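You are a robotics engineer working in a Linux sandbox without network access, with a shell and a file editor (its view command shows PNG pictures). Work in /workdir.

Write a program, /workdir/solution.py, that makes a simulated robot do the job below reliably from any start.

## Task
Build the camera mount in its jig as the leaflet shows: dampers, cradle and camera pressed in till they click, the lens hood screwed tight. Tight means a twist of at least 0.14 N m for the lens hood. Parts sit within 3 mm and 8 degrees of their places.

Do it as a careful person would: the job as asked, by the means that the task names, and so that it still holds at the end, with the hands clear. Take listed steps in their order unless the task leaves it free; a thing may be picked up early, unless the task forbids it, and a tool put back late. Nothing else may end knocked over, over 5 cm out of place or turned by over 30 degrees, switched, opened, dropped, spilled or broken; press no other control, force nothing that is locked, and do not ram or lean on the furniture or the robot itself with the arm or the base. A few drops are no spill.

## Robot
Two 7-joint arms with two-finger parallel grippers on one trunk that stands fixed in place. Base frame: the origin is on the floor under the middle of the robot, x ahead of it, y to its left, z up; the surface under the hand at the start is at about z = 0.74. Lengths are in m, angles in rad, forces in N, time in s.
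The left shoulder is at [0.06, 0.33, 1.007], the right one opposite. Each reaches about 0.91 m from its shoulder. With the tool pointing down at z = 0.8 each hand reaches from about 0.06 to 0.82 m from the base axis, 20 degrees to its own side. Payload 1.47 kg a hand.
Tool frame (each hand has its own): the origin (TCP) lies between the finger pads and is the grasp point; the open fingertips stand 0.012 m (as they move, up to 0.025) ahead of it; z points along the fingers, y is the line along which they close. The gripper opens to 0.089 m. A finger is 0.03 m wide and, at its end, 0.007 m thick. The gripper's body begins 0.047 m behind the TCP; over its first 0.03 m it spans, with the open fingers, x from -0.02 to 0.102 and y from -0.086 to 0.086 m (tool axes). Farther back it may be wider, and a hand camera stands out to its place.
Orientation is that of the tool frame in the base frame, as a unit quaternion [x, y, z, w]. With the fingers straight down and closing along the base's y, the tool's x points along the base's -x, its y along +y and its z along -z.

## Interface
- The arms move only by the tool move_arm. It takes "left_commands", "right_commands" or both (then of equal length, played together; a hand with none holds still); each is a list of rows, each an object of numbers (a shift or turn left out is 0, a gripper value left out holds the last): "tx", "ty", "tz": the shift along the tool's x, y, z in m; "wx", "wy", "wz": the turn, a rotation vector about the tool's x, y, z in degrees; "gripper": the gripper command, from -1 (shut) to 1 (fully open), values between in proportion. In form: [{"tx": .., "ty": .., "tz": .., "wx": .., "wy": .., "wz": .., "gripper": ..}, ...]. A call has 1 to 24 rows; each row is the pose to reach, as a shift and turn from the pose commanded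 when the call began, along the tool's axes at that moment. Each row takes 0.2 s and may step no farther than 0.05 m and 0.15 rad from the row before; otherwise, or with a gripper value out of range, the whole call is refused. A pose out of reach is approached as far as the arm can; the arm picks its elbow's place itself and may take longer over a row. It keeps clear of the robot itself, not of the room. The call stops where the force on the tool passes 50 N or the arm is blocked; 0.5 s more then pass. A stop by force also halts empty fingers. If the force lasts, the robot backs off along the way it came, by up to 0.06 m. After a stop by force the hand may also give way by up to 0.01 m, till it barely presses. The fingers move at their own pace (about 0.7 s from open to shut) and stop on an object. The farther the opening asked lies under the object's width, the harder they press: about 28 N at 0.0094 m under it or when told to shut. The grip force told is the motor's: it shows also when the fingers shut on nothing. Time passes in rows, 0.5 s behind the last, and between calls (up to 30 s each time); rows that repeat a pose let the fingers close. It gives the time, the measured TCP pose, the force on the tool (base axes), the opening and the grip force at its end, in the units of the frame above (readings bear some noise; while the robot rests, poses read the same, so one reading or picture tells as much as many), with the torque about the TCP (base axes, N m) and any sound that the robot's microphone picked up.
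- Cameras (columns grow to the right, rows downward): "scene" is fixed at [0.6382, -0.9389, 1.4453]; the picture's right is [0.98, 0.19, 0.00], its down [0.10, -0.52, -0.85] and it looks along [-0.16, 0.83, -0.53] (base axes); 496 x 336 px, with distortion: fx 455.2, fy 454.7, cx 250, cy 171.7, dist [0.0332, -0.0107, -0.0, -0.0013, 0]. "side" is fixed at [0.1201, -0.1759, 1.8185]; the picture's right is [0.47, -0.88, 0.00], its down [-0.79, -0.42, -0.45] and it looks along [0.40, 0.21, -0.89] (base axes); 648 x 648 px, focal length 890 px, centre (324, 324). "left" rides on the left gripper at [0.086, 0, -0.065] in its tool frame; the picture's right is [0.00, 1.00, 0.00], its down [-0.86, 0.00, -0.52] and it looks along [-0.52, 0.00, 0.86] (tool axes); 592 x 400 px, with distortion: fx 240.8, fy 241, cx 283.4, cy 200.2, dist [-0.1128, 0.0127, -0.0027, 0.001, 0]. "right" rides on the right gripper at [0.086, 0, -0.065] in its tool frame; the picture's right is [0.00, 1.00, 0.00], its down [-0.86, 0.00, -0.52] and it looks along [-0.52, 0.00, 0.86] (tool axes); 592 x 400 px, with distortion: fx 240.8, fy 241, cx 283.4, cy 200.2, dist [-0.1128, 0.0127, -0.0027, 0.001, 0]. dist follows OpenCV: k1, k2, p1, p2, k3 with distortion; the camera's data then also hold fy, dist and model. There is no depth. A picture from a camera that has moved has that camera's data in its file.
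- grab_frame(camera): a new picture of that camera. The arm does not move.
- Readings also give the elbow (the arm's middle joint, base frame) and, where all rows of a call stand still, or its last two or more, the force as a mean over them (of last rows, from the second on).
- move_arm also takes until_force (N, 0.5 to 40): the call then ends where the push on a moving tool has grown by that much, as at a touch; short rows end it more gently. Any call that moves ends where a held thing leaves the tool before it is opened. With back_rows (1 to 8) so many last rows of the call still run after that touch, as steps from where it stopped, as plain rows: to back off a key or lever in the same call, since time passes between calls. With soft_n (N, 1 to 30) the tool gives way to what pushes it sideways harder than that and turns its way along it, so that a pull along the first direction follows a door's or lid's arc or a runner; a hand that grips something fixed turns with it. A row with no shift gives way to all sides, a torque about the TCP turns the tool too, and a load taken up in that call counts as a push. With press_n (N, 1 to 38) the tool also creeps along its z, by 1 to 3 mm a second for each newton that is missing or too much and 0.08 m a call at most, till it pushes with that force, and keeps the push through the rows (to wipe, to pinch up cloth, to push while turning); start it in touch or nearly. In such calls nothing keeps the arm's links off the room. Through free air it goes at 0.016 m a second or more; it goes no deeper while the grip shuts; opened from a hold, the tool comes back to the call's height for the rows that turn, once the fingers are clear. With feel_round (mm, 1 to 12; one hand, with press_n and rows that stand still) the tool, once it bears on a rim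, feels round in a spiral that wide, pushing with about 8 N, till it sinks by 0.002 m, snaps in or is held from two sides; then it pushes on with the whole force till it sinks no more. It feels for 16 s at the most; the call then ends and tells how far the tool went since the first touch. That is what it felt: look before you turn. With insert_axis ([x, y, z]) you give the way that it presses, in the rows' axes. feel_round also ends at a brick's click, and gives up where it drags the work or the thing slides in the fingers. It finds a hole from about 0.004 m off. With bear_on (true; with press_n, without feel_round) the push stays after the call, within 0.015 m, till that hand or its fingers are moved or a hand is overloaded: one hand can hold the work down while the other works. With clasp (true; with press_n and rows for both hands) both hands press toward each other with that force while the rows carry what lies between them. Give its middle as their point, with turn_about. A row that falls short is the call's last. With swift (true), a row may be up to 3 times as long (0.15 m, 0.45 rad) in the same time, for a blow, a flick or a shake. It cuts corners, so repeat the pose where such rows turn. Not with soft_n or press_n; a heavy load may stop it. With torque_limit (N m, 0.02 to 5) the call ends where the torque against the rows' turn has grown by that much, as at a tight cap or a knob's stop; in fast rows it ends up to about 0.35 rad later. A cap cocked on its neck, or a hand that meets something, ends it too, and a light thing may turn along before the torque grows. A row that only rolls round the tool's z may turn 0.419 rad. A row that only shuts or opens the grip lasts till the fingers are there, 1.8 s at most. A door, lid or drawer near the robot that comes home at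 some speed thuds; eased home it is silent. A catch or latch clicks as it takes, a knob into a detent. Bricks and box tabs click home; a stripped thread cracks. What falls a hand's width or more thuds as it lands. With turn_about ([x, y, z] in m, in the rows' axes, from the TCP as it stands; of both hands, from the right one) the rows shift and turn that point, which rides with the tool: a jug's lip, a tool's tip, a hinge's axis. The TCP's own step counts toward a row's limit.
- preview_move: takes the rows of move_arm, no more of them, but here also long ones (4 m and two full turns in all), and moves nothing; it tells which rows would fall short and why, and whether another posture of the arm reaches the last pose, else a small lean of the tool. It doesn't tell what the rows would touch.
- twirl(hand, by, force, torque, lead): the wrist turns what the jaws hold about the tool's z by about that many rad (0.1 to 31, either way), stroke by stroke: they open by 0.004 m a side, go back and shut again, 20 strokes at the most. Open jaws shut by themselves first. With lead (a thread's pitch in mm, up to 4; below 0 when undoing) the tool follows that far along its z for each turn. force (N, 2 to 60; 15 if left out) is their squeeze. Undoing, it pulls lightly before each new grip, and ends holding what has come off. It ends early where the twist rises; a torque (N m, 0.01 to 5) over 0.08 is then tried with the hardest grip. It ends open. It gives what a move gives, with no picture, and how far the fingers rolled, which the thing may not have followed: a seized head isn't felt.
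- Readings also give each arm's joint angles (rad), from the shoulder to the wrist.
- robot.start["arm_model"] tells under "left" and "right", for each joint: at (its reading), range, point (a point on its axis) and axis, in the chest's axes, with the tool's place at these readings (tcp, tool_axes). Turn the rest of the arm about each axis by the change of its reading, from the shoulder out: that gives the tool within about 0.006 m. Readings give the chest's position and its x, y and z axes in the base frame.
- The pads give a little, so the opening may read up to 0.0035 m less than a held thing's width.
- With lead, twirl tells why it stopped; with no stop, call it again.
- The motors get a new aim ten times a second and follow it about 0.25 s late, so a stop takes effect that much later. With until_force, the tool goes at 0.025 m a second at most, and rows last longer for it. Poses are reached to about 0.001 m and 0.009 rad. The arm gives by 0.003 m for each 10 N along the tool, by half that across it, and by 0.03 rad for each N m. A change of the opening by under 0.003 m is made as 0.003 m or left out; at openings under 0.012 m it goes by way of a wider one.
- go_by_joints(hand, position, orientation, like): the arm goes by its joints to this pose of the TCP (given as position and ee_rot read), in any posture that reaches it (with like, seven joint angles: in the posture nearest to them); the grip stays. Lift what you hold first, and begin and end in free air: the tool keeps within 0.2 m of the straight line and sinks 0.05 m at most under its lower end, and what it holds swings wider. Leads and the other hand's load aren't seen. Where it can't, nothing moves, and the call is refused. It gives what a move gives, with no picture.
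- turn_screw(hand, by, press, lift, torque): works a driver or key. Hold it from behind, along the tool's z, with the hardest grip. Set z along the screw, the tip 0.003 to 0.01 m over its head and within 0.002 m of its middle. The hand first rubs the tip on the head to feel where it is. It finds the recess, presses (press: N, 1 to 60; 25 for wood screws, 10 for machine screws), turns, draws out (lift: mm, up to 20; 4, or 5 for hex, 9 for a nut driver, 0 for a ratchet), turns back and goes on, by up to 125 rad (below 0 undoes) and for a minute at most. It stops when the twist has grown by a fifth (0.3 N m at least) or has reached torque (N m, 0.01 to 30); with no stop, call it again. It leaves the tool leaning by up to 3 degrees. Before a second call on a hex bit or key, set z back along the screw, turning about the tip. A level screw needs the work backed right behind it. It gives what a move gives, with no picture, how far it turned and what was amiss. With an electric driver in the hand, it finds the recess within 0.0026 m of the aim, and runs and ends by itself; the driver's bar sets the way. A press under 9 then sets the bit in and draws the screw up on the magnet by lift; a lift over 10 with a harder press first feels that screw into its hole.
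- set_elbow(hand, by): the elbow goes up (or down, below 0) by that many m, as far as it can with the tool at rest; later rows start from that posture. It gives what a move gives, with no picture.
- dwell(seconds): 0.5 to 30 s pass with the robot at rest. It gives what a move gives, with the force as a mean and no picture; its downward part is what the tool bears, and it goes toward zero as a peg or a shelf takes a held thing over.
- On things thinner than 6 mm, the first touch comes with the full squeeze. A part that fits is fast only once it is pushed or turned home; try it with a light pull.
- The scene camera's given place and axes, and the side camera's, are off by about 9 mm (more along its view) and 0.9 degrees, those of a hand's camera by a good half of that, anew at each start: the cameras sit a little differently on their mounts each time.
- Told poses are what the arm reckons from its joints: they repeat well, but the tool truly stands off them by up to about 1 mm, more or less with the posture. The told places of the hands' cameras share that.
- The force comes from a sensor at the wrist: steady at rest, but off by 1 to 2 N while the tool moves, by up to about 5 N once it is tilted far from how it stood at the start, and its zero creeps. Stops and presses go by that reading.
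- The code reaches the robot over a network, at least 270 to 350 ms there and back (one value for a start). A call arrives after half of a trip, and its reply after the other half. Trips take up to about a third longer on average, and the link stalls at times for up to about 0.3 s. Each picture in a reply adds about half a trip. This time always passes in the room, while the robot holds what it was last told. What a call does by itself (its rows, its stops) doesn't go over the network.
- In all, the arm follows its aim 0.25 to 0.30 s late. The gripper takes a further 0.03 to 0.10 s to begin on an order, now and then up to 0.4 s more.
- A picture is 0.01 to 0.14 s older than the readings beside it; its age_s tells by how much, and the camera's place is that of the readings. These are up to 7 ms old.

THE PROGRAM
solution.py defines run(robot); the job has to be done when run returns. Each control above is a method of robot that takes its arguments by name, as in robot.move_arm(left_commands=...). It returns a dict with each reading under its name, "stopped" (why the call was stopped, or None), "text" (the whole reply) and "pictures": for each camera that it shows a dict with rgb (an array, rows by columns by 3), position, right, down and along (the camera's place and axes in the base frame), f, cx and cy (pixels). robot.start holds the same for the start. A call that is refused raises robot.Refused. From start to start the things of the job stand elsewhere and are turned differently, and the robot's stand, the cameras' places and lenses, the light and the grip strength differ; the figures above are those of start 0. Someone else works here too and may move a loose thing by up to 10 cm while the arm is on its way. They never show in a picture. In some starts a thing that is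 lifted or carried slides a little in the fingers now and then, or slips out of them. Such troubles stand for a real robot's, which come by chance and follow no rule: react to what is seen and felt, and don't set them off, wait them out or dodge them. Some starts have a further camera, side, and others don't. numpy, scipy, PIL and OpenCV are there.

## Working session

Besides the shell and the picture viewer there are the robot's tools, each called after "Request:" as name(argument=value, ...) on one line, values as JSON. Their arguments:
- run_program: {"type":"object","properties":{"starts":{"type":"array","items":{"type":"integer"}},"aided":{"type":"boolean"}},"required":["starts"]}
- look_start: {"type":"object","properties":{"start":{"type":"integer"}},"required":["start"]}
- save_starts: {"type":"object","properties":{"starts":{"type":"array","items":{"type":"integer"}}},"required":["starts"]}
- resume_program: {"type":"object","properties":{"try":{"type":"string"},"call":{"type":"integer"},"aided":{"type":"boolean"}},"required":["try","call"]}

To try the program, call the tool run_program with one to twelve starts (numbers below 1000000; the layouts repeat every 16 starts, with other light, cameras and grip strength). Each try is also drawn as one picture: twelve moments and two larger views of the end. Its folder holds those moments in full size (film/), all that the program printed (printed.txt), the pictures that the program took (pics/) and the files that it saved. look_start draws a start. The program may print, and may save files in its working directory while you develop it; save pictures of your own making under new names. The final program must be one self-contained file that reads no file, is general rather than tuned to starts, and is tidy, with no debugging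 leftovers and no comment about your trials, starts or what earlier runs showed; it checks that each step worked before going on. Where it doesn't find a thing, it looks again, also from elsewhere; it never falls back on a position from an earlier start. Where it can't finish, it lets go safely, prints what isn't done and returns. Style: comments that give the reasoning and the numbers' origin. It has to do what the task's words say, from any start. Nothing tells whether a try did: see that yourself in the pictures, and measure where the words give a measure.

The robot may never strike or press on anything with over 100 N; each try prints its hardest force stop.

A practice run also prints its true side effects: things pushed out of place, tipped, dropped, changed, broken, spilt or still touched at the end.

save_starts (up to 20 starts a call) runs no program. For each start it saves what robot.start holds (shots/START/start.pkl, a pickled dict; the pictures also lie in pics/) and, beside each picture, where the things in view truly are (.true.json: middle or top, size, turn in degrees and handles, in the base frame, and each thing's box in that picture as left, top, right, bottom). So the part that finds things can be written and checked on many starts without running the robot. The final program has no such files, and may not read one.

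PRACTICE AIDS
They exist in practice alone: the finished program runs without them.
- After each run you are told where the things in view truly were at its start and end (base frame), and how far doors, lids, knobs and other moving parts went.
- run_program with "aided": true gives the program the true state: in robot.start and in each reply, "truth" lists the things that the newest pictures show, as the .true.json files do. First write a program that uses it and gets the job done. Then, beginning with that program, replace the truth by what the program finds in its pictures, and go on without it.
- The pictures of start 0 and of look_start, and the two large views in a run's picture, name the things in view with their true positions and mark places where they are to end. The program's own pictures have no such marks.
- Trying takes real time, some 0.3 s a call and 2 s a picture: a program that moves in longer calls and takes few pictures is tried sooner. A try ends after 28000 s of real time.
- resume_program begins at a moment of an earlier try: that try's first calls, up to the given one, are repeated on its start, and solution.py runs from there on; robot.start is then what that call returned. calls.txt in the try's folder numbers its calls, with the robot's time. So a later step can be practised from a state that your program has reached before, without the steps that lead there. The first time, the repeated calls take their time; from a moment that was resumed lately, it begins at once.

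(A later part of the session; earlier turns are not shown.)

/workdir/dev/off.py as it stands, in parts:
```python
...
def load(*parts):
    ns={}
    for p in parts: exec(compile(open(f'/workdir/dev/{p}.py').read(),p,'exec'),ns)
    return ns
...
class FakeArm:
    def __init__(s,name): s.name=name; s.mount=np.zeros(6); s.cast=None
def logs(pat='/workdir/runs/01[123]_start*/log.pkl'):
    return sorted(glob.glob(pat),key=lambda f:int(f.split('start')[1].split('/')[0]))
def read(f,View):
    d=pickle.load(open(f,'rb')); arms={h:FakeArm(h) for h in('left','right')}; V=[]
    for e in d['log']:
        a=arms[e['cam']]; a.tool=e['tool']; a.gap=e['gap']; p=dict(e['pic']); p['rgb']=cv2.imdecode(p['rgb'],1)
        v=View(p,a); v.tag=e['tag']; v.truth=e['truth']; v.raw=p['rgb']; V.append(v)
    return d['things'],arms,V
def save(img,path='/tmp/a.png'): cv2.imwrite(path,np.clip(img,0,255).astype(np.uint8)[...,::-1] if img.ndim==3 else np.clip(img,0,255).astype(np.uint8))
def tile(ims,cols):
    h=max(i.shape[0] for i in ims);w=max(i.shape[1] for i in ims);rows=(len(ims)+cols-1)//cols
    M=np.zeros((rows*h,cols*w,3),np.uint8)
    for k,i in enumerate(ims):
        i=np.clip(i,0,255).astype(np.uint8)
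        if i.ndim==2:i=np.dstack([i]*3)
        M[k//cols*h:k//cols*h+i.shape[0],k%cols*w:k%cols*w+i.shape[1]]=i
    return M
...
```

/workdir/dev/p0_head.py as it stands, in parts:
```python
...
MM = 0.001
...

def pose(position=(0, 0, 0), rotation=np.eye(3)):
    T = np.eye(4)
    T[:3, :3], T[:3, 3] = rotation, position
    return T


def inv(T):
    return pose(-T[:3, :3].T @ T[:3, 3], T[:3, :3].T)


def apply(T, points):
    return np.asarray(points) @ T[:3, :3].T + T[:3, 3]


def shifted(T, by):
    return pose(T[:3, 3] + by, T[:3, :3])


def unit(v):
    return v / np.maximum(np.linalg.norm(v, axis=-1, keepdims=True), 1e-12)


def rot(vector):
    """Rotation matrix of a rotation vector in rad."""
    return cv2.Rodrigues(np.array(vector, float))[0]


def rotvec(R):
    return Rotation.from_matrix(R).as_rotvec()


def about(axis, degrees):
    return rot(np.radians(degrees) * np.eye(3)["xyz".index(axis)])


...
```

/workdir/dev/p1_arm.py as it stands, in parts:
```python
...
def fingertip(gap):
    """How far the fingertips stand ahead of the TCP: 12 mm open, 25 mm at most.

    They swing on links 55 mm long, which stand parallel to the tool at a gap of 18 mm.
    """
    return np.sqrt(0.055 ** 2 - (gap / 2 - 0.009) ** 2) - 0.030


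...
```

View /tmp/a.png

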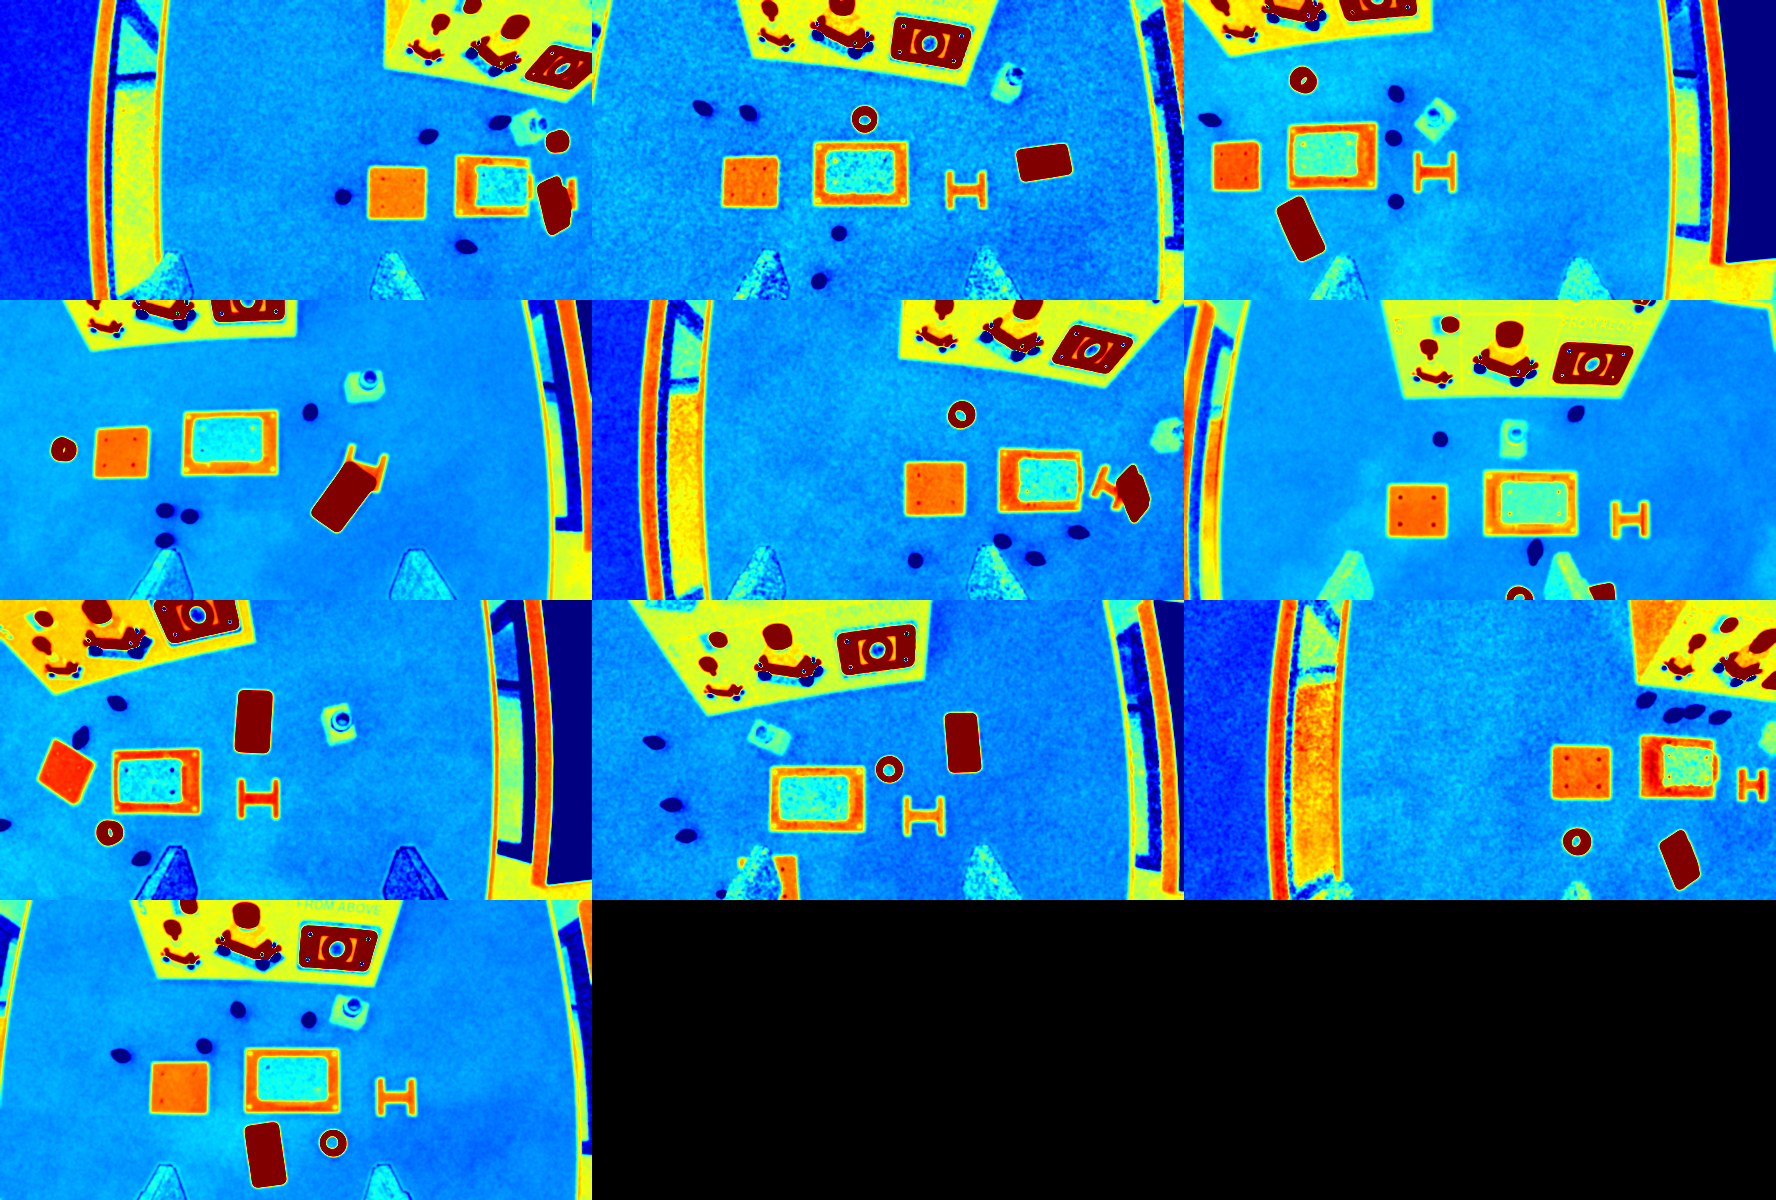

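```bash
cd /workdir; cat > dev/p1b_shapes.py <<'EOF'


# ---------------------------------------------------------------- shapes
# A solid is a list of convex pieces, each given by its corner points.  The sizes (in mm
# here) are measured from pictures; a part's frame has its origin in its middle, z up.

def prism(outline, low, high):
    return np.vstack([np.c_[outline, np.full(len(outline), z)] for z in (low, high)]) * MM


def slab(length, width, low, high, corner=0.0):
    turn = np.radians([q * 90 + a for q in range(4) for a in (np.linspace(0, 90, 6) if corner else [45])])
    way = np.c_[np.cos(turn), np.sin(turn)]
    signs = np.repeat([[1, 1], [-1, 1], [-1, -1], [1, -1]], len(turn) // 4, axis=0)
    return prism(signs * [length / 2 - corner, width / 2 - corner] + corner * way, low, high)


def lathed(*profile):
    """A round piece from (radius, height) pairs."""
    turn = np.arange(32) * np.pi / 16
    return np.vstack([np.c_[r * np.cos(turn), r * np.sin(turn), np.full(32, z)] for r, z in profile]) * MM


BALL = -2.5                             # height of the middle of a damper's ball
DAMPER = [lathed((3.5, -20), (3.5, -12)), lathed((7.5, -12), (7.5, -9.5)),
          lathed(*[(9.5 * np.cos(a), BALL + 9.5 * np.sin(a)) for a in np.linspace(-0.8, 0.8, 7)]),
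          lathed((7.5, 4.5), (7.5, 7)), lathed((3.5, 7), (3.5, 15), (2, 20))]
CRADLE = [slab(108, 58, -6.5, -3.5, 7), slab(64, 46, -3.5, 6.5)]
BODY, BARREL = [slab(58, 40, -26, 8)], [lathed((17, 8), (17, 20))]
NOSE, LENS = [lathed((15, 20), (15, 26))], [lathed((13, 26))]
HOOD = [lathed((20.5, -9), (20.5, 9))]
PLATE = [slab(122, 78, -4, 0, 9)]       # its frame lies on its top face
CLAMPS = [slab(72, 100, -20, 2), slab(144, 56, -20, 2)]
LEAFLET = [np.array([(x, y, z) for y in (-210, 210) for x, z in ((0, 0), (96.5, 265), (193, 0))]) * MM]


def gripper(gap):
    """The hand's pieces in the tool frame."""
    tip, half = fingertip(gap) / MM, gap / 2 / MM
    pieces = []
    for side in (-1, 1):
        for corners in (((0, tip), (7, tip), (8, tip - 18), (0, tip - 18)),
                        ((0, tip - 18), (12, tip - 18), (14, tip - 48), (0, tip - 48)),
                        ((0, tip - 48), (33, tip - 55), (33, tip - 68), (0, tip - 68))):
            pieces.append(np.array([(x, side * (half + y), z) for x in (-15, 15) for y, z in corners]) * MM)
    return pieces
EOF
cat > dev/p2_view.py <<'EOF'


# ---------------------------------------------------------------- pictures

class View:
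    """A hand camera's picture, with its geometry and its colours told apart."""

    def __init__(self, picture, arm):
        self.arm, self.tool, self.gap = arm, arm.tool, arm.gap
        axes = np.array([picture[key] for key in ("right", "down", "along")]).T
        self.told = pose(picture["position"], Rotation.from_matrix(axes).as_matrix())
        self.focal, self.centre = np.array([picture["f"], picture["fy"]]), np.array([picture["cx"], picture["cy"]])
        self.dist = np.array(picture["dist"], float)
        self.size = np.array(picture["rgb"].shape[1::-1])
        self.maps = self.colour_maps(picture["rgb"].astype(np.float32))

    def colour_maps(self, rgb):
        """Maps that are near 0 on the table and near 1 on what they are named for.

        Colours are taken relative to the table's, which takes out exposure and colour cast.
        In ln(red / blue) the camera's body then reads 0.07, paper 0.11, the fixtures 0.17.
        """
        smooth = cv2.GaussianBlur(rgb, (0, 0), 1.0)
        above_fingers = smooth[:240:3, ::3].reshape(-1, 3) + 1
        if self.arm.table_colour is not None:
            ratio = above_fingers / self.arm.table_colour
            alike = (np.ptp(np.log(ratio), axis=1) < 0.05) & (ratio[:, 1] > 0.6)
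            above_fingers = above_fingers[alike] if alike.mean() > 0.1 else self.arm.table_colour[None]
        self.arm.table_colour = np.median(above_fingers, axis=0)
        r, g, b = np.moveaxis(rgb / self.arm.table_colour, 2, 0)
        warmth = np.log((smooth[..., 0] / self.arm.table_colour[0] + 0.03)
                        / (smooth[..., 2] / self.arm.table_colour[2] + 0.03))
        light = (r + g + b) / 3
        return {"blue": np.maximum(b - r, 0) / 0.68, "red": np.maximum(np.minimum(r - b, r + 2 * b - 3 * g), 0),
                "orange": np.maximum(np.minimum(r - b, 3 * (g - b)) - 0.1, 0), "dark": (1 - light) / 0.7,
                "light": light, "warmth": warmth, "pale": np.minimum(np.abs(warmth), 0.1) / 0.1}

    @property
    def camera(self):
        return self.told @ pose(self.arm.mount[:3], rot(self.arm.mount[3:]))

    @property
    def eye(self):
        return self.camera[:3, 3]

    def pinhole(self, points):
        P = apply(inv(self.camera), points)
        return P[..., :2] / np.maximum(P[..., 2:], 1e-4)

    def project(self, points):
        """Pixels of points; those beyond the lens's field land far outside the picture."""
        x, y = np.moveaxis(self.pinhole(points), -1, 0)
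        k1, k2, p1, p2, k3 = self.dist
        r = np.minimum(x * x + y * y, 5)
        scale = 1 + r * (k1 + r * (k2 + r * k3))
        return self.centre + self.focal * np.stack([x * scale + 2 * p1 * x * y + p2 * (r + 2 * x * x),
                                                    y * scale + 2 * p2 * x * y + p1 * (r + 2 * y * y)], -1)

    def rays(self, pixels):
        """Unit directions of sight, in the base frame."""
        pixels = np.asarray(pixels, float)
        flat = cv2.undistortPointsIter(((pixels - self.centre) / self.focal).reshape(-1, 1, 2), np.eye(3), self.dist,
                                       None, None, (cv2.TERM_CRITERIA_COUNT, 25, 0)).reshape(-1, 2)
        return unit(np.c_[flat, np.ones(len(flat))] @ self.camera[:3, :3].T).reshape(pixels.shape[:-1] + (3,))

    def on_level(self, pixels, height):
        """Where the lines of sight cross a height."""
        rays = self.rays(pixels)
        return self.eye + rays * ((height - self.eye[2]) / np.minimum(rays[..., 2:], -1e-3))

    def inside(self, pixels, margin=3):
        return ((pixels > margin) & (pixels < self.size - 1 - margin)).all(-1)

    def sample(self, name, pixels):
        return ndimage.map_coordinates(self.maps[name], [pixels[..., 1], pixels[..., 0]], order=1, mode="nearest")

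    def hull(self, piece):
        """The corners that bound a convex piece in this view, in order, with their pinhole coordinates."""
        flat = self.pinhole(piece)
        order = cv2.convexHull(flat.astype(np.float32), returnPoints=False)[:, 0]
        return piece[order], flat[order]

    def covers(self, pieces, points, margin=0.0):
        """Which points lie, in the picture, within any of the pieces or `margin` pixels round them."""
        flat, covered = self.pinhole(points), np.zeros(np.shape(points)[:-1], bool)
        for piece in pieces:
            corners = self.hull(piece)[1]
            outward = unit(np.roll(corners, -1, 0) - corners) @ [[0, -1], [1, 0]]
            covered |= (flat @ outward.T - (corners * outward).sum(1)).max(-1) < margin / self.focal[0]
        return covered

    def shows(self, points):
        """Which points lie in the picture and clear of the hand's own fingers."""
        fingers = [apply(self.tool, piece) for piece in gripper(self.gap)]
        return self.inside(self.project(points)) & ~self.covers(fingers, points, 5)

    def outline(self, pieces, hiding=()):
        """Points every 2 pixels along a solid's outline, with their pixels and outward normals there."""
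        points, tangents = [], []
        for i, piece in enumerate(pieces):
            corners, flat = self.hull(piece)
            steps = np.roll(corners, -1, 0) - corners
            lengths = np.minimum(np.linalg.norm(np.roll(flat, -1, 0) - flat, axis=1) * self.focal[0], 2000)
            along = np.interp(np.arange(1, lengths.sum(), 2), np.r_[0, np.cumsum(lengths)], np.arange(len(flat) + 1))
            side = along.astype(int)
            spots = corners[side] + steps[side] * (along - side)[:, None]
            free = ~self.covers(pieces[:i] + pieces[i + 1:], spots, 0.5) & ~self.covers(hiding, spots, 2)
            points.append(spots[free])
            tangents.append(unit(steps[side][free]))
        points, tangents = np.vstack(points), np.vstack(tangents)
        seen = self.shows(points)
        points, pixels = points[seen], self.project(points[seen])
        return points, pixels, unit(self.project(points + 0.1 * MM * tangents[seen]) - pixels) @ [[0, -1], [1, 0]]

    def edges(self, name, pixels, normals, reach):
        """How far along each normal the map falls most steeply, and that slope (per pixel)."""
        t = np.arange(-reach - 2, reach + 2.1, 0.5)
        profile = self.sample(name, pixels[:, None] + t[:, None] * normals[:, None])
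        slope = -2 * ndimage.gaussian_filter1d(profile, 1.5, axis=1, order=1)
        best = 4 + (slope * np.exp(-0.3 * (t / reach) ** 2))[:, 4:-4].argmax(1)
        a, b, c = (slope[np.arange(len(best)), best + k] for k in (-1, 0, 1))
        return t[best] + 0.5 * np.clip((a - c) / np.minimum(2 * (a - 2 * b + c), -1e-9), -1, 1), b


def fit(layers, views, T, spread, axes=np.eye(3), reach=8, calibrate=False):
    """Move a model from the pose T till its outlines lie on the edges in the pictures.

    Each layer is (map's name, pieces, pieces that hide them).  `spread` is how far off T may
    be: three shifts (mm) and three turns (degrees) about `axes`.  With `calibrate`, the
    camera's place on the hand is fitted too.  Returns the pose and the share of the
    outline that lies within a pixel of an edge.
    """
    arm, mount = views[0].arm, views[0].arm.mount
    # Edges seem up to 0.3 pixels off to one side; the mount is told to 5 mm and half a degree.
    sigma = np.r_[np.multiply(spread[:3], MM), np.radians(spread[3:]), 0.2, [5 * MM] * 3, [0.01] * 3]
    x = np.zeros(13 if calibrate else 7)

    def placed(x):
        change = x * sigma[:len(x)]
        if calibrate:
            arm.mount = mount + change[7:]
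        return pose(T[:3, 3] + axes @ change[:3], rot(axes @ change[3:6]) @ T[:3, :3])

    def misses(x):
        P = placed(x)
        return np.concatenate([((view.project(apply(P, points)) - found) * normals).sum(1) + x[6] * sigma[6]
                               for view, points, found, normals in marks])

    for span in (reach, reach * 0.7, reach * 0.4 + 1, 2, 2):
        P, marks, total = placed(x), [], 0
        for view in views:
            for name, pieces, hiding in layers:
                points, pixels, normals = view.outline([apply(P, p) for p in pieces], [apply(P, p) for p in hiding])
                offset, slope = view.edges(name, pixels, normals, span)
                clear = slope > 0.04
                marks.append((view, apply(inv(P), points[clear]), (pixels + offset[:, None] * normals)[clear],
                              normals[clear]))
                total += len(points)
        for _ in range(3):
            r = misses(x)
            if len(r) < 12:
                return placed(0 * x), 0.0
            J = np.array([(misses(x + 1e-3 * step) - r) / 1e-3 for step in np.eye(len(x))]).T
            # Neighbouring points err alike: a view counts as 20 readings good to 0.3 pixels.
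            weight = 20 * len(views) / len(r) / 0.3 ** 2 / (1 + (r / (0.3 * span)) ** 2) ** 2
            x = x - np.linalg.solve(J.T @ (J * weight[:, None]) + np.eye(len(x)), J.T @ (weight * r) + x)
    return placed(x), float((np.abs(misses(x)) < 1).sum() / total)
EOF
sed -i 's/s.cast=None/s.table_colour=None/' dev/off.py
cat >> dev/off.py <<'EOF'
def overlay(v,layers,T,scale=5,half=45,centre=None,col=(255,255,0)):
    u=np.round(v.project(T[:3,3] if centre is None else centre))
    im=cv2.resize(cv2.getRectSubPix(v.raw,(2*half+1,2*half+1),tuple(map(float,u))),None,fx=scale,fy=scale,interpolation=cv2.INTER_CUBIC)
    ap=lambda p:p@T[:3,:3].T+T[:3,3]
    for name,pieces,hiding in layers:
        P,px,n=v.outline([ap(p) for p in pieces],[ap(p) for p in hiding])
        for q in (px-u+half+0.5)*scale-0.5: cv2.circle(im,tuple(np.round(q).astype(int).tolist()),1,col,-1)
    return im
EOF
cat > /tmp/t.py <<'EOF'
import sys,time; sys.path.insert(0,'/workdir/dev')
from off import *
globals().update(load('p0_head','p1_arm','p1b_shapes','p2_view'))
np.set_printoptions(suppress=True,linewidth=160)
cal={}
for f in logs():
    things,arms,V=read(f,View)
    P=[t for t in things if t['name']=='hanger plate'][0]
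    for h,a in arms.items():
        vs=[v for v in V if v.arm is a and v.tag=='calib']
        T0=pose(np.array(P['centre'])+[0.003,-0.003,0.002],about('z',92)); t=time.time()
        T,s=fit([('dark',PLATE,CLAMPS)],vs,T0,(10,10,10,.01,.01,5),reach=14,calibrate=True)
        T,s=fit([('dark',PLATE,CLAMPS)],vs,T,(10,10,10,.01,.01,5),reach=3,calibrate=True)
        print(f[-14:-8],h[0],len(vs),'err',((T[:3,3]-P['centre'])*1e3-[0,0,2]).round(2),np.degrees(rotvec(T[:3,:3]))[2].round(2),'mount',(a.mount[:3]*1e3).round(1),np.degrees(a.mount[3:]).round(2),round(s,2),round(time.time()-t,1))
        cal[f,h]=a.mount
pickle.dump(cal,open('/workdir/dev/cal.pkl','wb'))
EOF
python3 /tmp/t.py
```

```text
start0 l 5 err [-0.11 -0.26  0.36] 89.68 mount [-1.1  0.8  0.4] [-0.37 -0.92  0.37] 1.0 0.3
start0 r 5 err [-1.    0.31  0.02] 89.84 mount [-2.6  1.7  2.7] [0.24 0.39 0.63] 1.0 0.3
start2 l 5 err [-0.12 -1.35  0.1 ] 90.21 mount [-1.1 -1.5  3.9] [-0.13  0.61  0.06] 1.0 0.3
start2 r 5 err [-0.72 -0.2   1.75] 89.71 mount [ 1.2 -0.1 -3.6] [-0.81 -0.22 -0.16] 1.0 0.3
tart35 l 5 err [-0.42  0.12  0.81] 90.18 mount [ 1.1 -2.3 -3. ] [-1.01  0.09 -0.28] 0.99 0.2
tart35 r 5 err [-0.61 -0.04  1.14] 90.19 mount [ 2.4  2.1 -6.5] [-0.55  0.54  0.18] 1.0 0.2
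tart52 l 5 err [-0.03 -0.52 -0.28] 90.31 mount [ 0.4  0.  -4.8] [-0.31 -0.14 -0.13] 1.0 0.4
tart52 r 4 err [ 0.31 -0.35  0.73] 88.54 mount [-1.3 -7.   7.5] [-0.41  0.13  1.86] 0.97 0.2
tart69 l 5 err [0.5  0.38 0.87] 89.99 mount [1.6 5.8 9.7] [-0.1   0.07  0.11] 1.0 0.3
tart69 r 5 err [-1.05 -0.32  1.08] 90.13 mount [ 2.3 -1.3  5.1] [-0.41  0.28 -0.24] 1.0 0.3
tart87 l 5 err [ 0.25 -0.17  1.49] 89.95 mount [-3.2  0.4  5.4] [-0.13 -0.47 -0.11] 1.0 0.3
tart87 r 4 err [ 0.45 -0.91  0.81] 90.26 mount [-2.9  2.5  9.5] [-0.42 -0.16 -0.3 ] 1.0 0.2
art106 l 5 err [-0.74 -0.67 -0.07] 90.3 mount [-0.4  0.8 -0.2] [-1.05  0.35  0.09] 1.0 0.3
art106 r 5 err [ 0.67 -0.3   0.83] 90.04 mount [-3.4  1.3  3. ] [-0.11  0.36 -0.25] 1.0 0.3
art123 l 5 err [0.25 0.01 0.94] 89.92 mount [ 3.9 -1.4 -8.7] [-0.07  0.3  -0.2 ] 1.0 0.3
art123 r 5 err [ 1.43 -0.33 -0.28] 89.57 mount [ 1.2  4.6 -0.3] [-0.62  0.13  0.18] 1.0 0.3
art140 l 5 err [-0.15  0.03  0.95] 89.86 mount [ 3.8 -1.8  8.5] [-0.03 -0.15  0.56] 1.0 0.3
art140 r 5 err [ 1.24 -1.    0.19] 89.53 mount [-1.7  3.2  3.6] [ 0.06 -0.6   0.06] 0.99 0.3
art158 l 5 err [ 0.41 -0.61  0.89] 89.94 mount [ 0.4  2.9 -3.4] [-0.15 -0.69  0.44] 1.0 0.2
art158 r 5 err [ 0.54 -0.93  0.72] 90.11 mount [ 0.5  1.9 -1.7] [-0.35  0.73  0.11] 1.0 0.2
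art168 l 4 err [-0.12 -0.41  0.57] 89.94 mount [  4.5 -11.    6.1] [-0.2  -0.01 -0.33] 1.0 0.2
art168 r 5 err [ 0.46 -1.2   0.84] 90.36 mount [ 1.7 -5.6  3.4] [-0.63  0.79 -0.35] 1.0 0.2
art189 l 5 err [-1.97 -1.39  0.47] 89.63 mount [ 5.1 -4.5 -4.8] [ 0.53 -0.05  0.2 ] 1.0 0.2
art189 r 5 err [-0.14  0.82  1.49] 89.67 mount [ 3.7 -0.8 -7.4] [-0.23 -0.07  0.4 ] 1.0 0.2
```

```bash
cd /workdir; cat > /tmp/t.py <<'EOF'
import sys,time; sys.path.insert(0,'/workdir/dev')
from off import *
globals().update(load('p0_head','p1_arm','p1b_shapes','p2_view'))
cal=pickle.load(open('/workdir/dev/cal.pkl','rb'))
ims=[]; acc=0;n=0
for f in logs():
    things,arms,V=read(f,View)
    for h,a in arms.items():
        a.mount=cal[f,h]
        v=[v for v in V if v.arm is a and v.tag=='survey'][1]
        # plane x=+0.015 of the tool, y to the right, z up
        Y,Z=np.meshgrid(np.arange(-0.09,0.09,0.0002),np.arange(0.02,-0.07,-0.0002))
        P=apply(v.tool,np.stack([np.full_like(Y,0.015),Y,Z],-1)); u=v.project(P).astype(np.float32)
        im=cv2.remap(v.raw,u[...,0],u[...,1],cv2.INTER_CUBIC); acc=acc+im.astype(float); n+=1
        c=np.hstack([im[:110,170:290],im[:110,610:730]]).copy(); c[40,::3]=(255,255,0); c[::3,58]=(255,255,0); c[::3,182]=(255,255,0); ims.append(c)
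A=tile(ims,6); B=np.clip(255*(acc/n/255)**0.5,0,255); B=cv2.resize(B,(1440,720))
for y in range(-90,90,10): B[::4,int((y+90)*8)]=(255,255,0)
for z in range(0,90,10): B[z*8,::4]=(255,255,0)
save(np.vstack([A,B]))
EOF
python3 /tmp/t.py
```

```text
(no output)
```

View /tmp/a.png

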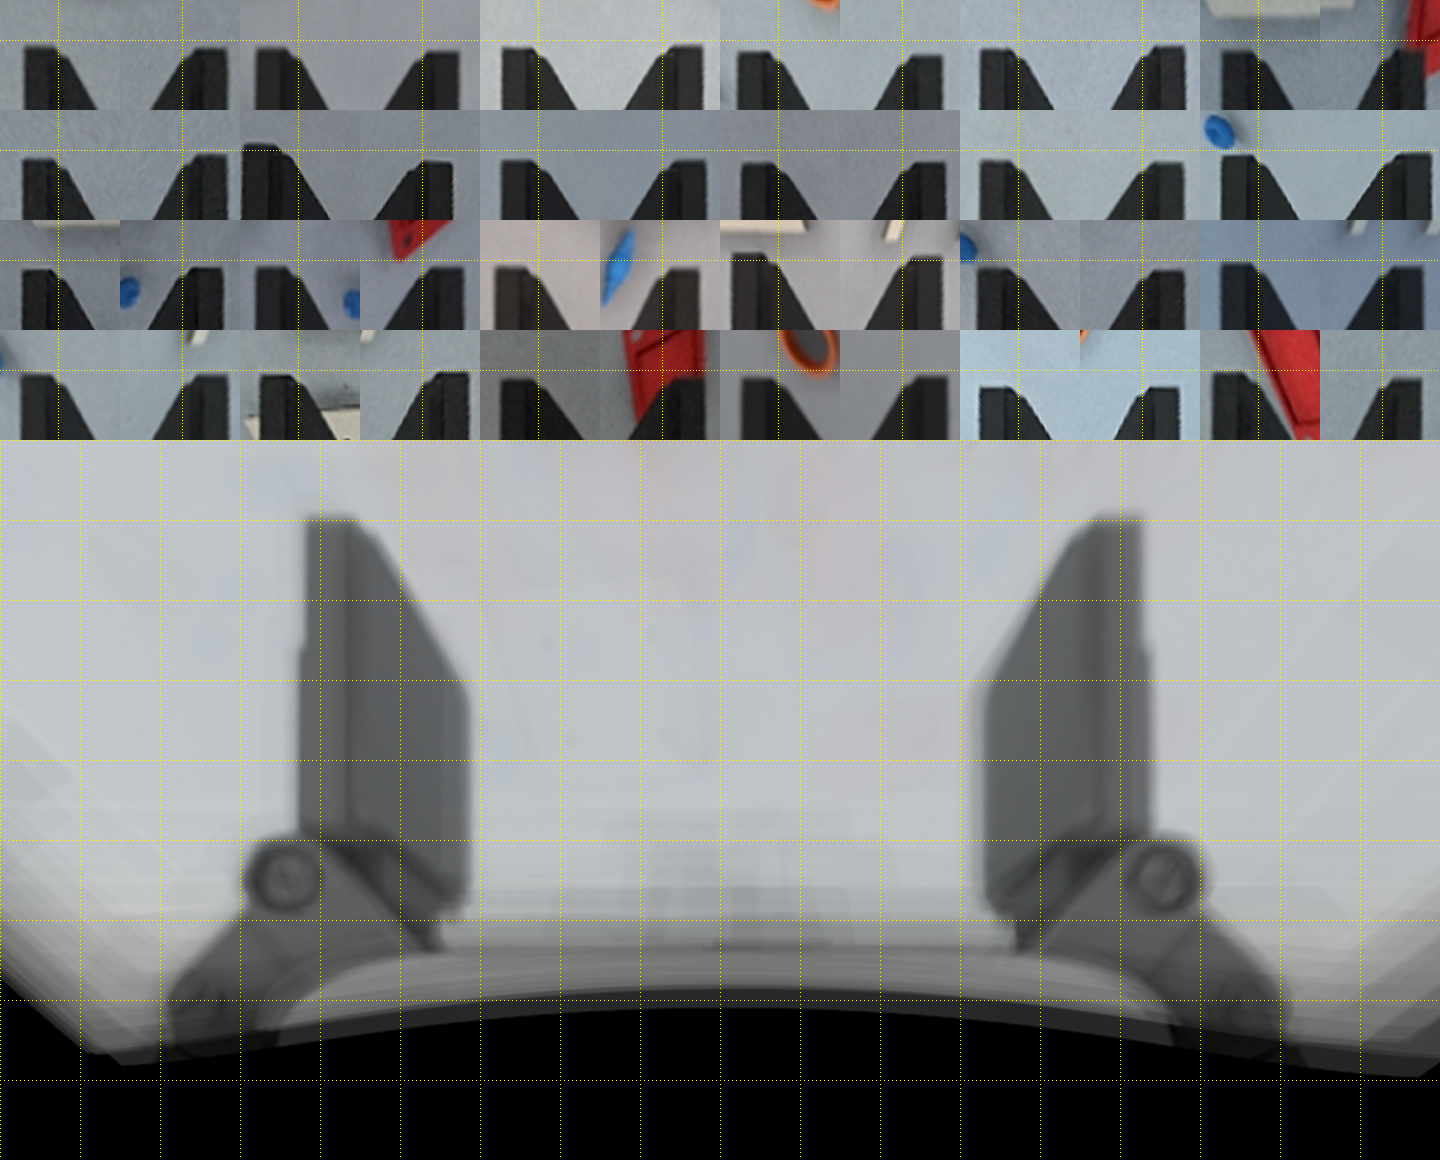

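```bash
cd /workdir; python3 - <<'EOF'
import re
s=open('dev/p1b_shapes.py').read()
s=s[:s.index('def gripper')]+'''def block(xs, corners):
    return np.array([(x, y, z) for x in xs for y, z in corners]) * MM


def fingers(gap, swell=0.0):
    """Both fingers with their links in the tool frame, tips first, `swell` mm larger all round."""
    tip, half = fingertip(gap) / MM, gap / 2 / MM
    return [block((-15 - swell, 15 + swell),
                  [(side * (half + y), tip + z) for y, z in ((-swell, front + swell), (a + swell, front + swell),
                                                              (b + swell, back), (-swell, back))])
            for front, back, a, b in ((0, -18, 7.3, 7.3), (-18, -41, 8.2, 8.2), (-41, -52, 15, 20), (-52, -72, 27, 42))
            for side in (-1, 1)]


# Behind the fingers: the linkage's root, the body with the wrist, the hand camera and its arm.
HAND = [block(xs, [(y, z) for y in (-half, half) for z in zs])
        for xs, half, zs in (((-20, 20), 62, (-58, -85)), ((-40, 40), 62, (-85, -160)), ((-62, 45), 45, (-140, -260)),
                             ((62, 106), 22, (-47, -95)), ((40, 106), 14, (-95, -175)))]
'''
open('dev/p1b_shapes.py','w').write(s)
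s=open('dev/p2_view.py').read()
s=s.replace('''        self.maps = self.colour_maps(picture["rgb"].astype(np.float32))
''','''        self.maps = self.colour_maps(picture["rgb"].astype(np.float32))
        self.fingers = moved(self.tool, fingers(self.gap, 1.5))
''')
s=s.replace('''        fingers = [apply(self.tool, piece) for piece in gripper(self.gap)]
        return self.inside(self.project(points)) & ~self.covers(fingers, points, 5)
''','''        return self.inside(self.project(points)) & ~self.covers(self.fingers, points, 2)
''')
s=s.replace("seen = self.shows(points)","seen = self.inside(self.project(points))")
s=s.replace('''        return np.concatenate([((view.project(apply(P, points)) - found) * normals).sum(1) + x[6] * sigma[6]
                               for view, points, found, normals in marks])
''','''        return np.concatenate([((view.project(apply(P, points) if on_model else points) - found) * normals).sum(1)
                               for view, on_model, points, found, normals in marks]) + x[6] * sigma[6]
''')
a=s.index("            for name, pieces, hiding in layers:"); b=s.index("        for _ in range(3):")
s=s[:a]+'''            outlines = [(True, name, moved(P, pieces), moved(P, hiding) + view.fingers) for name, pieces, hiding in layers]
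            if calibrate and span <= 6:
                hand = moved(view.tool @ pose([0, 0, -1.7 * MM]), fingers(view.gap))
                outlines.append((False, "dark", hand[:4], hand[4:]))
            for on_model, name, pieces, hiding in outlines:
                points, pixels, normals = view.outline(pieces, hiding)
                offset, slope = view.edges(name, pixels, normals, span)
                found, clear = pixels + offset[:, None] * normals, slope > 0.04
                points = apply(inv(P), points) if on_model else points
                marks.append((view, on_model, points[clear], found[clear], normals[clear]))
                total += len(points)
'''+s[b:]
open('dev/p2_view.py','w').write(s)
s=open('dev/p0_head.py').read()
s=s.replace('''def shifted(''','''def moved(T, pieces):
    return [apply(T, piece) for piece in pieces]


def shifted(''')
open('dev/p0_head.py','w').write(s)
EOF
cat > /tmp/t.py <<'EOF'
import sys,time; sys.path.insert(0,'/workdir/dev')
from off import *
globals().update(load('p0_head','p1_arm','p1b_shapes','p2_view'))
np.set_printoptions(suppress=True,linewidth=160)
cal={};E=[];old=pickle.load(open('/workdir/dev/cal.pkl','rb'));D=[]
for f in logs():
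    things,arms,V=read(f,View)
    P=[t for t in things if t['name']=='hanger plate'][0]
    for h,a in arms.items():
        vs=[v for v in V if v.arm is a and v.tag=='calib']
        T0=pose(np.array(P['centre'])+[0.003,-0.003,0.002],about('z',92)); t=time.time()
        T,s=fit([('dark',PLATE,CLAMPS)],vs,T0,(10,10,10,.01,.01,5),reach=16,calibrate=True)
        T,s=fit([('dark',PLATE,CLAMPS)],vs,T,(10,10,10,.01,.01,5),reach=6,calibrate=True)
        e=np.r_[(T[:3,3]-P['centre'])*1e3-[0,0,2],np.degrees(rotvec(T[:3,:3]))[2]-90];E.append(e);D.append(a.mount-old[f,h])
        if abs(e[:3]).max()>1.2 or s<.95: print(f[-14:-8],h[0],len(vs),'err',e.round(2),'mount',(a.mount[:3]*1e3).round(1),np.degrees(a.mount[3:]).round(2),round(s,2),round(time.time()-t,1))
        cal[f,h]=a.mount
print(np.mean(E,0).round(2),np.std(E,0).round(2),(np.mean(D,0)*1e3).round(2),(np.std(D,0)*1e3).round(2))
pickle.dump(cal,open('/workdir/dev/cal2.pkl','wb'))
EOF
python3 /tmp/t.py
```

```text
start0 l 5 err [-0.12 -0.28 -0.02 -0.21] mount [-2.5  2.2  1.1] [ 0.06 -0.53  0.37] 0.82 0.8
start0 r 5 err [-1.02  0.37 -0.54 -0.33] mount [-1.3  2.8  3.3] [0.6  0.03 0.69] 0.56 0.8
start2 l 5 err [-0.16 -1.36 -0.15 -0.02] mount [-0.8 -0.4  4.1] [0.18 0.48 0.28] 0.86 0.9
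start2 r 5 err [-0.87  0.12 -0.56  0.31] mount [ 0.1 -0.1 -2.5] [-0.6   0.15 -0.65] 0.54 0.9
tart35 l 5 err [-0.49 -0.09 -0.59  0.13] mount [ 0.3  0.  -2.2] [-0.27  0.32 -0.16] 0.8 0.9
tart35 r 5 err [-0.61  0.01 -0.22  0.16] mount [ 2.   2.6 -5. ] [-0.26  0.64  0.24] 0.52 0.8
tart52 l 5 err [-0.06 -0.57 -1.63  0.15] mount [-0.5  1.5 -3.7] [0.19 0.07 0.09] 0.79 0.8
tart52 r 4 err [ 0.42 -0.29 -0.35  0.02] mount [-0.4 -4.4  8.1] [0.4  0.09 0.35] 0.61 0.7
tart69 l 5 err [0.55 0.31 1.   0.31] mount [ 0.   6.  10.7] [-0.    0.55 -0.04] 0.76 0.8
tart69 r 5 err [-1.04 -0.28 -1.04  0.09] mount [ 2.  -0.7  6.8] [-0.04  0.37 -0.17] 0.58 0.8
tart87 l 5 err [ 0.24 -0.33  0.22 -0.03] mount [-3.   0.7  6.6] [ 0.1  -0.5  -0.16] 0.67 0.7
tart87 r 4 err [ 0.45 -0.91  0.24  0.24] mount [-3.9  2.6 10.2] [-0.3   0.11 -0.22] 0.52 0.6
art106 l 5 err [-0.81 -0.63 -0.66 -0.08] mount [-0.1  2.8  0.3] [-0.51  0.19  0.43] 0.8 0.8
art106 r 5 err [ 0.66 -0.25 -0.21  0.04] mount [-3.1  2.2  4.6] [ 0.29  0.28 -0.28] 0.66 0.8
art123 l 5 err [ 0.15 -0.29 -2.05  0.19] mount [ 3.4  0.4 -6.8] [ 0.66  0.51 -0.43] 0.72 0.9
art123 r 5 err [ 1.38 -0.3   0.34 -0.13] mount [ 0.9  5.6 -0.7] [-0.42  0.25 -0.08] 0.51 1.2
art140 l 5 err [-0.18 -0.16 -0.56  0.12] mount [ 2.7 -1.1 10.1] [0.35 0.25 0.38] 0.76 0.7
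art140 r 5 err [ 1.19 -1.05  0.1  -0.03] mount [-2.8  2.7  3.4] [-0.07 -0.23 -0.29] 0.56 0.7
art158 l 5 err [ 0.39 -0.61  0.32 -0.03] mount [-1.2  4.6 -2.5] [ 0.37 -0.26  0.52] 0.84 0.7
art158 r 5 err [ 0.53 -0.87 -0.46  0.  ] mount [-0.3  3.  -0.6] [0.06 0.92 0.3 ] 0.61 0.8
art168 l 4 err [-0.01 -0.63 -0.83 -0.05] mount [ 3.1 -9.2  7. ] [ 0.46  0.39 -0.28] 0.72 0.7
art168 r 5 err [ 0.44 -1.13 -0.86  0.36] mount [ 1.  -5.2  4.7] [-0.35  0.97 -0.31] 0.52 0.9
art189 l 5 err [-2.01 -1.4  -2.22 -0.38] mount [ 4.4 -4.4 -2.9] [0.79 0.15 0.28] 0.75 0.9
art189 r 5 err [-0.19  0.98  0.38  0.24] mount [ 4.   1.7 -6.2] [ 0.56 -0.05 -0.23] 0.67 0.9
[-0.05 -0.4  -0.43  0.04] [0.75 0.55 0.75 0.19] [-0.5   1.05  0.97  6.9   2.8  -1.66] [0.77 0.83 0.57 4.01 3.7  6.48]
```

```bash
cd /workdir; cat > /tmp/t.py <<'EOF'
import sys,time; sys.path.insert(0,'/workdir/dev')
from off import *
globals().update(load('p0_head','p1_arm','p1b_shapes','p2_view'))
cal=pickle.load(open('/workdir/dev/cal2.pkl','rb'));ims=[]
for f in logs()[1:3]:
    things,arms,V=read(f,View)
    for h,a in arms.items():
        a.mount=cal[f,h]
        v=[v for v in V if v.arm is a and v.tag=='survey'][1]; print(h,v.focal,v.centre,v.dist,v.gap)
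        hand=moved(pose([0,0,-1.7*MM]),fingers(v.gap))
        for s in(-1,1): ims.append(overlay(v,[('dark',hand[:4],hand[4:])],v.tool,3,70,apply(v.tool,[0,s*0.048,-0.012])))
save(tile(ims,4))
EOF
python3 /tmp/t.py
```

```text
left [240.8 241. ] [283.4 200.2] [-0.1128  0.0127 -0.0027  0.001   0.    ] 0.0888
right [240.8 241. ] [283.4 200.2] [-0.1128  0.0127 -0.0027  0.001   0.    ] 0.0888
left [240.8 241. ] [283.4 200.2] [-0.1128  0.0127 -0.0027  0.001   0.    ] 0.0887
right [240.8 241. ] [283.4 200.2] [-0.1128  0.0127 -0.0027  0.001   0.    ] 0.0887
```

View /tmp/a.png

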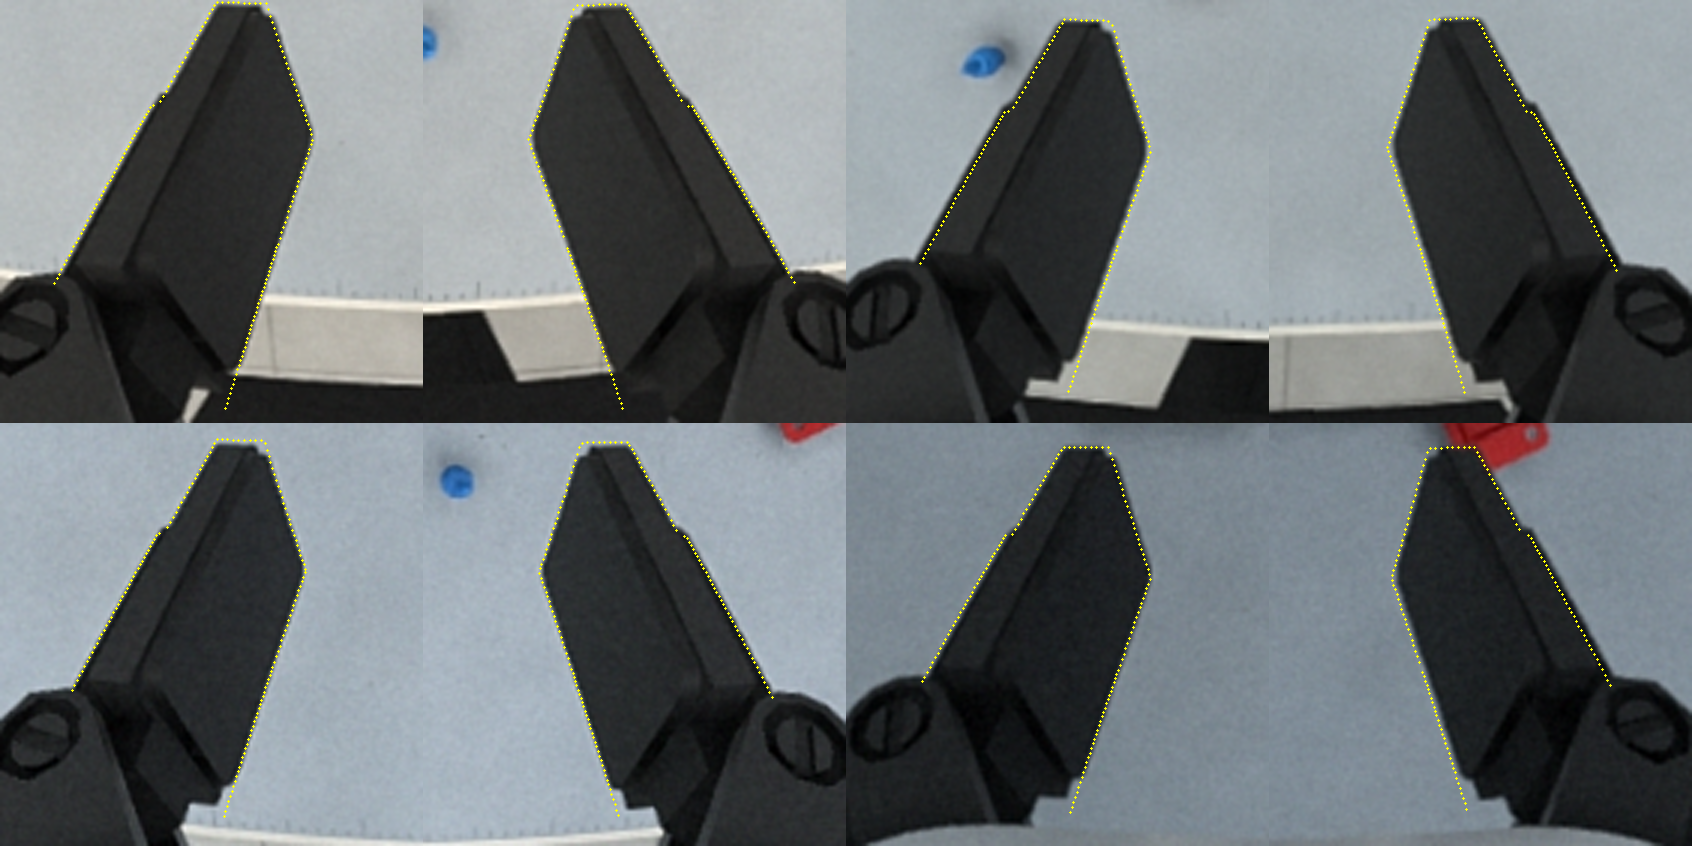

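```bash
cd /workdir; python3 - <<'EOF'
s=open('dev/p2_view.py').read()
a=s.index("def fit(")
s=s[:a]+'''def fit(layers, views, T, spread, axes=np.eye(3), reach=8, calibrate=False):
    """Move a model from the pose T till its outlines lie on the edges in the pictures.

    Each layer is (map's name, pieces, pieces that hide them).  `spread` is how far off T may
    be: three shifts (mm) and three turns (degrees) about `axes`; edges are sought `reach`
    pixels far.  With `calibrate`, the camera's place on the hand is fitted too, helped by
    the fingertips' outlines.  Returns the pose and the share of the outline that lies
    within a pixel of an edge.
    """
    arm, mount = views[0].arm, views[0].arm.mount
    # After the pose: the blur's pull on all edges (pixels), the mount, the fingers' play (pixels).
    sigma = np.r_[np.multiply(spread[:3], MM), np.radians(spread[3:]), 0.2, [6 * MM] * 3, [0.01] * 3, 2.0]
    x = np.zeros(14 if calibrate else 7)

    def placed(x):
        change = x * sigma[:len(x)]
        if calibrate:
            arm.mount = mount + change[7:13]
        return pose(T[:3, 3] + axes @ change[:3], rot(axes @ change[3:6]) @ T[:3, :3])

    def misses(x):
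        P, result = placed(x), []
        for view, on_model, points, found, normals in marks:
            pixels = view.project(apply(P, points) if on_model else points)
            if not on_model:
                pixels[:, 0] += np.sign(pixels[:, 0] - view.centre[0]) * x[13] * sigma[13]
            result.append(((pixels - found) * normals).sum(1) + x[6] * sigma[6])
        return np.concatenate(result)

    for span in (reach, reach * 0.7, reach * 0.4 + 1, 2.5, 2):
        P, marks, total = placed(x), [], 0
        for view in views:
            outlines = [(True, name, moved(P, pieces), moved(P, hiding) + view.fingers)
                        for name, pieces, hiding in layers]
            if calibrate and span <= 6:
                hand = moved(view.tool @ pose([0, 0, TIP]), fingers(view.gap))
                outlines.append((False, "dark", hand[:2], hand[2:]))
            for on_model, name, pieces, hiding in outlines:
                points, pixels, normals = view.outline(pieces, hiding)
                offset, slope = view.edges(name, pixels, normals, span)
                found, clear = pixels + offset[:, None] * normals, slope > 0.04
                points = apply(inv(P), points) if on_model else points
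                marks.append((view, on_model, points[clear], found[clear], normals[clear]))
                total += len(points)
        for _ in range(3):
            r = misses(x)
            if len(r) < 12:
                return placed(0 * x), 0.0
            J = np.array([(misses(x + 1e-3 * step) - r) / 1e-3 for step in np.eye(len(x))]).T
            # Neighbouring points err alike: a view counts as 20 readings good to 0.3 pixels.
            weight = 20 * len(views) / len(r) / 0.3 ** 2 / (1 + (r / (0.5 * span)) ** 2) ** 2
            x = x - np.linalg.solve(J.T @ (J * weight[:, None]) + np.eye(len(x)), J.T @ (weight * r) + x)
    return placed(x), float((np.abs(misses(x)) < 1).sum() / total)
'''
open('dev/p2_view.py','w').write(s)
EOF
cat > /tmp/t.py <<'EOF'
import sys,time; sys.path.insert(0,'/workdir/dev')
from off import *
ns=load('p0_head','p1_arm','p1b_shapes','p2_view');globals().update(ns)
np.set_printoptions(suppress=True,linewidth=160)
old=pickle.load(open('/workdir/dev/cal.pkl','rb'))
tips=(-1.4,-2.0,-2.6);cal={t:{} for t in tips};E={t:[] for t in tips};D={t:[] for t in tips}
for f in logs():
    things,arms,V=read(f,View)
    P=[t for t in things if t['name']=='hanger plate'][0]
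    for h,a in arms.items():
      for tip in tips:
        ns['TIP']=tip*MM; a.mount=np.zeros(6)
        vs=[v for v in V if v.arm is a and v.tag=='calib']
        T0=pose(np.array(P['centre'])+[0.003,-0.003,0.002],about('z',92)); t=time.time()
        T,s=fit([('dark',PLATE,CLAMPS)],vs,T0,(10,10,10,.01,.01,5),reach=16,calibrate=True)
        T,s=fit([('dark',PLATE,CLAMPS)],vs,T,(10,10,10,.01,.01,5),reach=6,calibrate=True)
        e=np.r_[(T[:3,3]-P['centre'])*1e3-[0,0,2],np.degrees(rotvec(T[:3,:3]))[2]-90,s];E[tip].append(e);D[tip].append(a.mount-old[f,h])
        cal[tip][f,h]=a.mount
for t in tips: print(t,np.mean(E[t],0).round(2),np.std(E[t],0).round(2),np.min(E[t],0)[-1],(np.mean(D[t],0)*1e3).round(2),(np.std(D[t],0)*1e3).round(2))
pickle.dump(cal[-2.0],open('/workdir/dev/cal2.pkl','wb'))
EOF
python3 /tmp/t.py
```

```text
-1.4 [-0.04 -0.42 -0.28  0.03  0.8 ] [0.75 0.54 0.58 0.16 0.1 ] 0.6328125 [-0.37  0.13  0.38  2.05  2.1  -1.63] [0.81 0.77 0.47 3.32 3.72 6.57]
-2.0 [-0.05 -0.41  0.09  0.04  0.8 ] [0.74 0.54 0.49 0.15 0.1 ] 0.6146341463414634 [-0.37  0.56 -0.01  3.21  2.1  -1.74] [0.82 0.75 0.46 3.13 3.76 6.48]
-2.6 [-0.06 -0.4   0.44  0.04  0.8 ] [0.74 0.54 0.44 0.16 0.11] 0.611489776046738 [-0.37  0.99 -0.39  4.36  2.09 -1.8 ] [0.84 0.74 0.45 3.12 3.82 6.45]
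```

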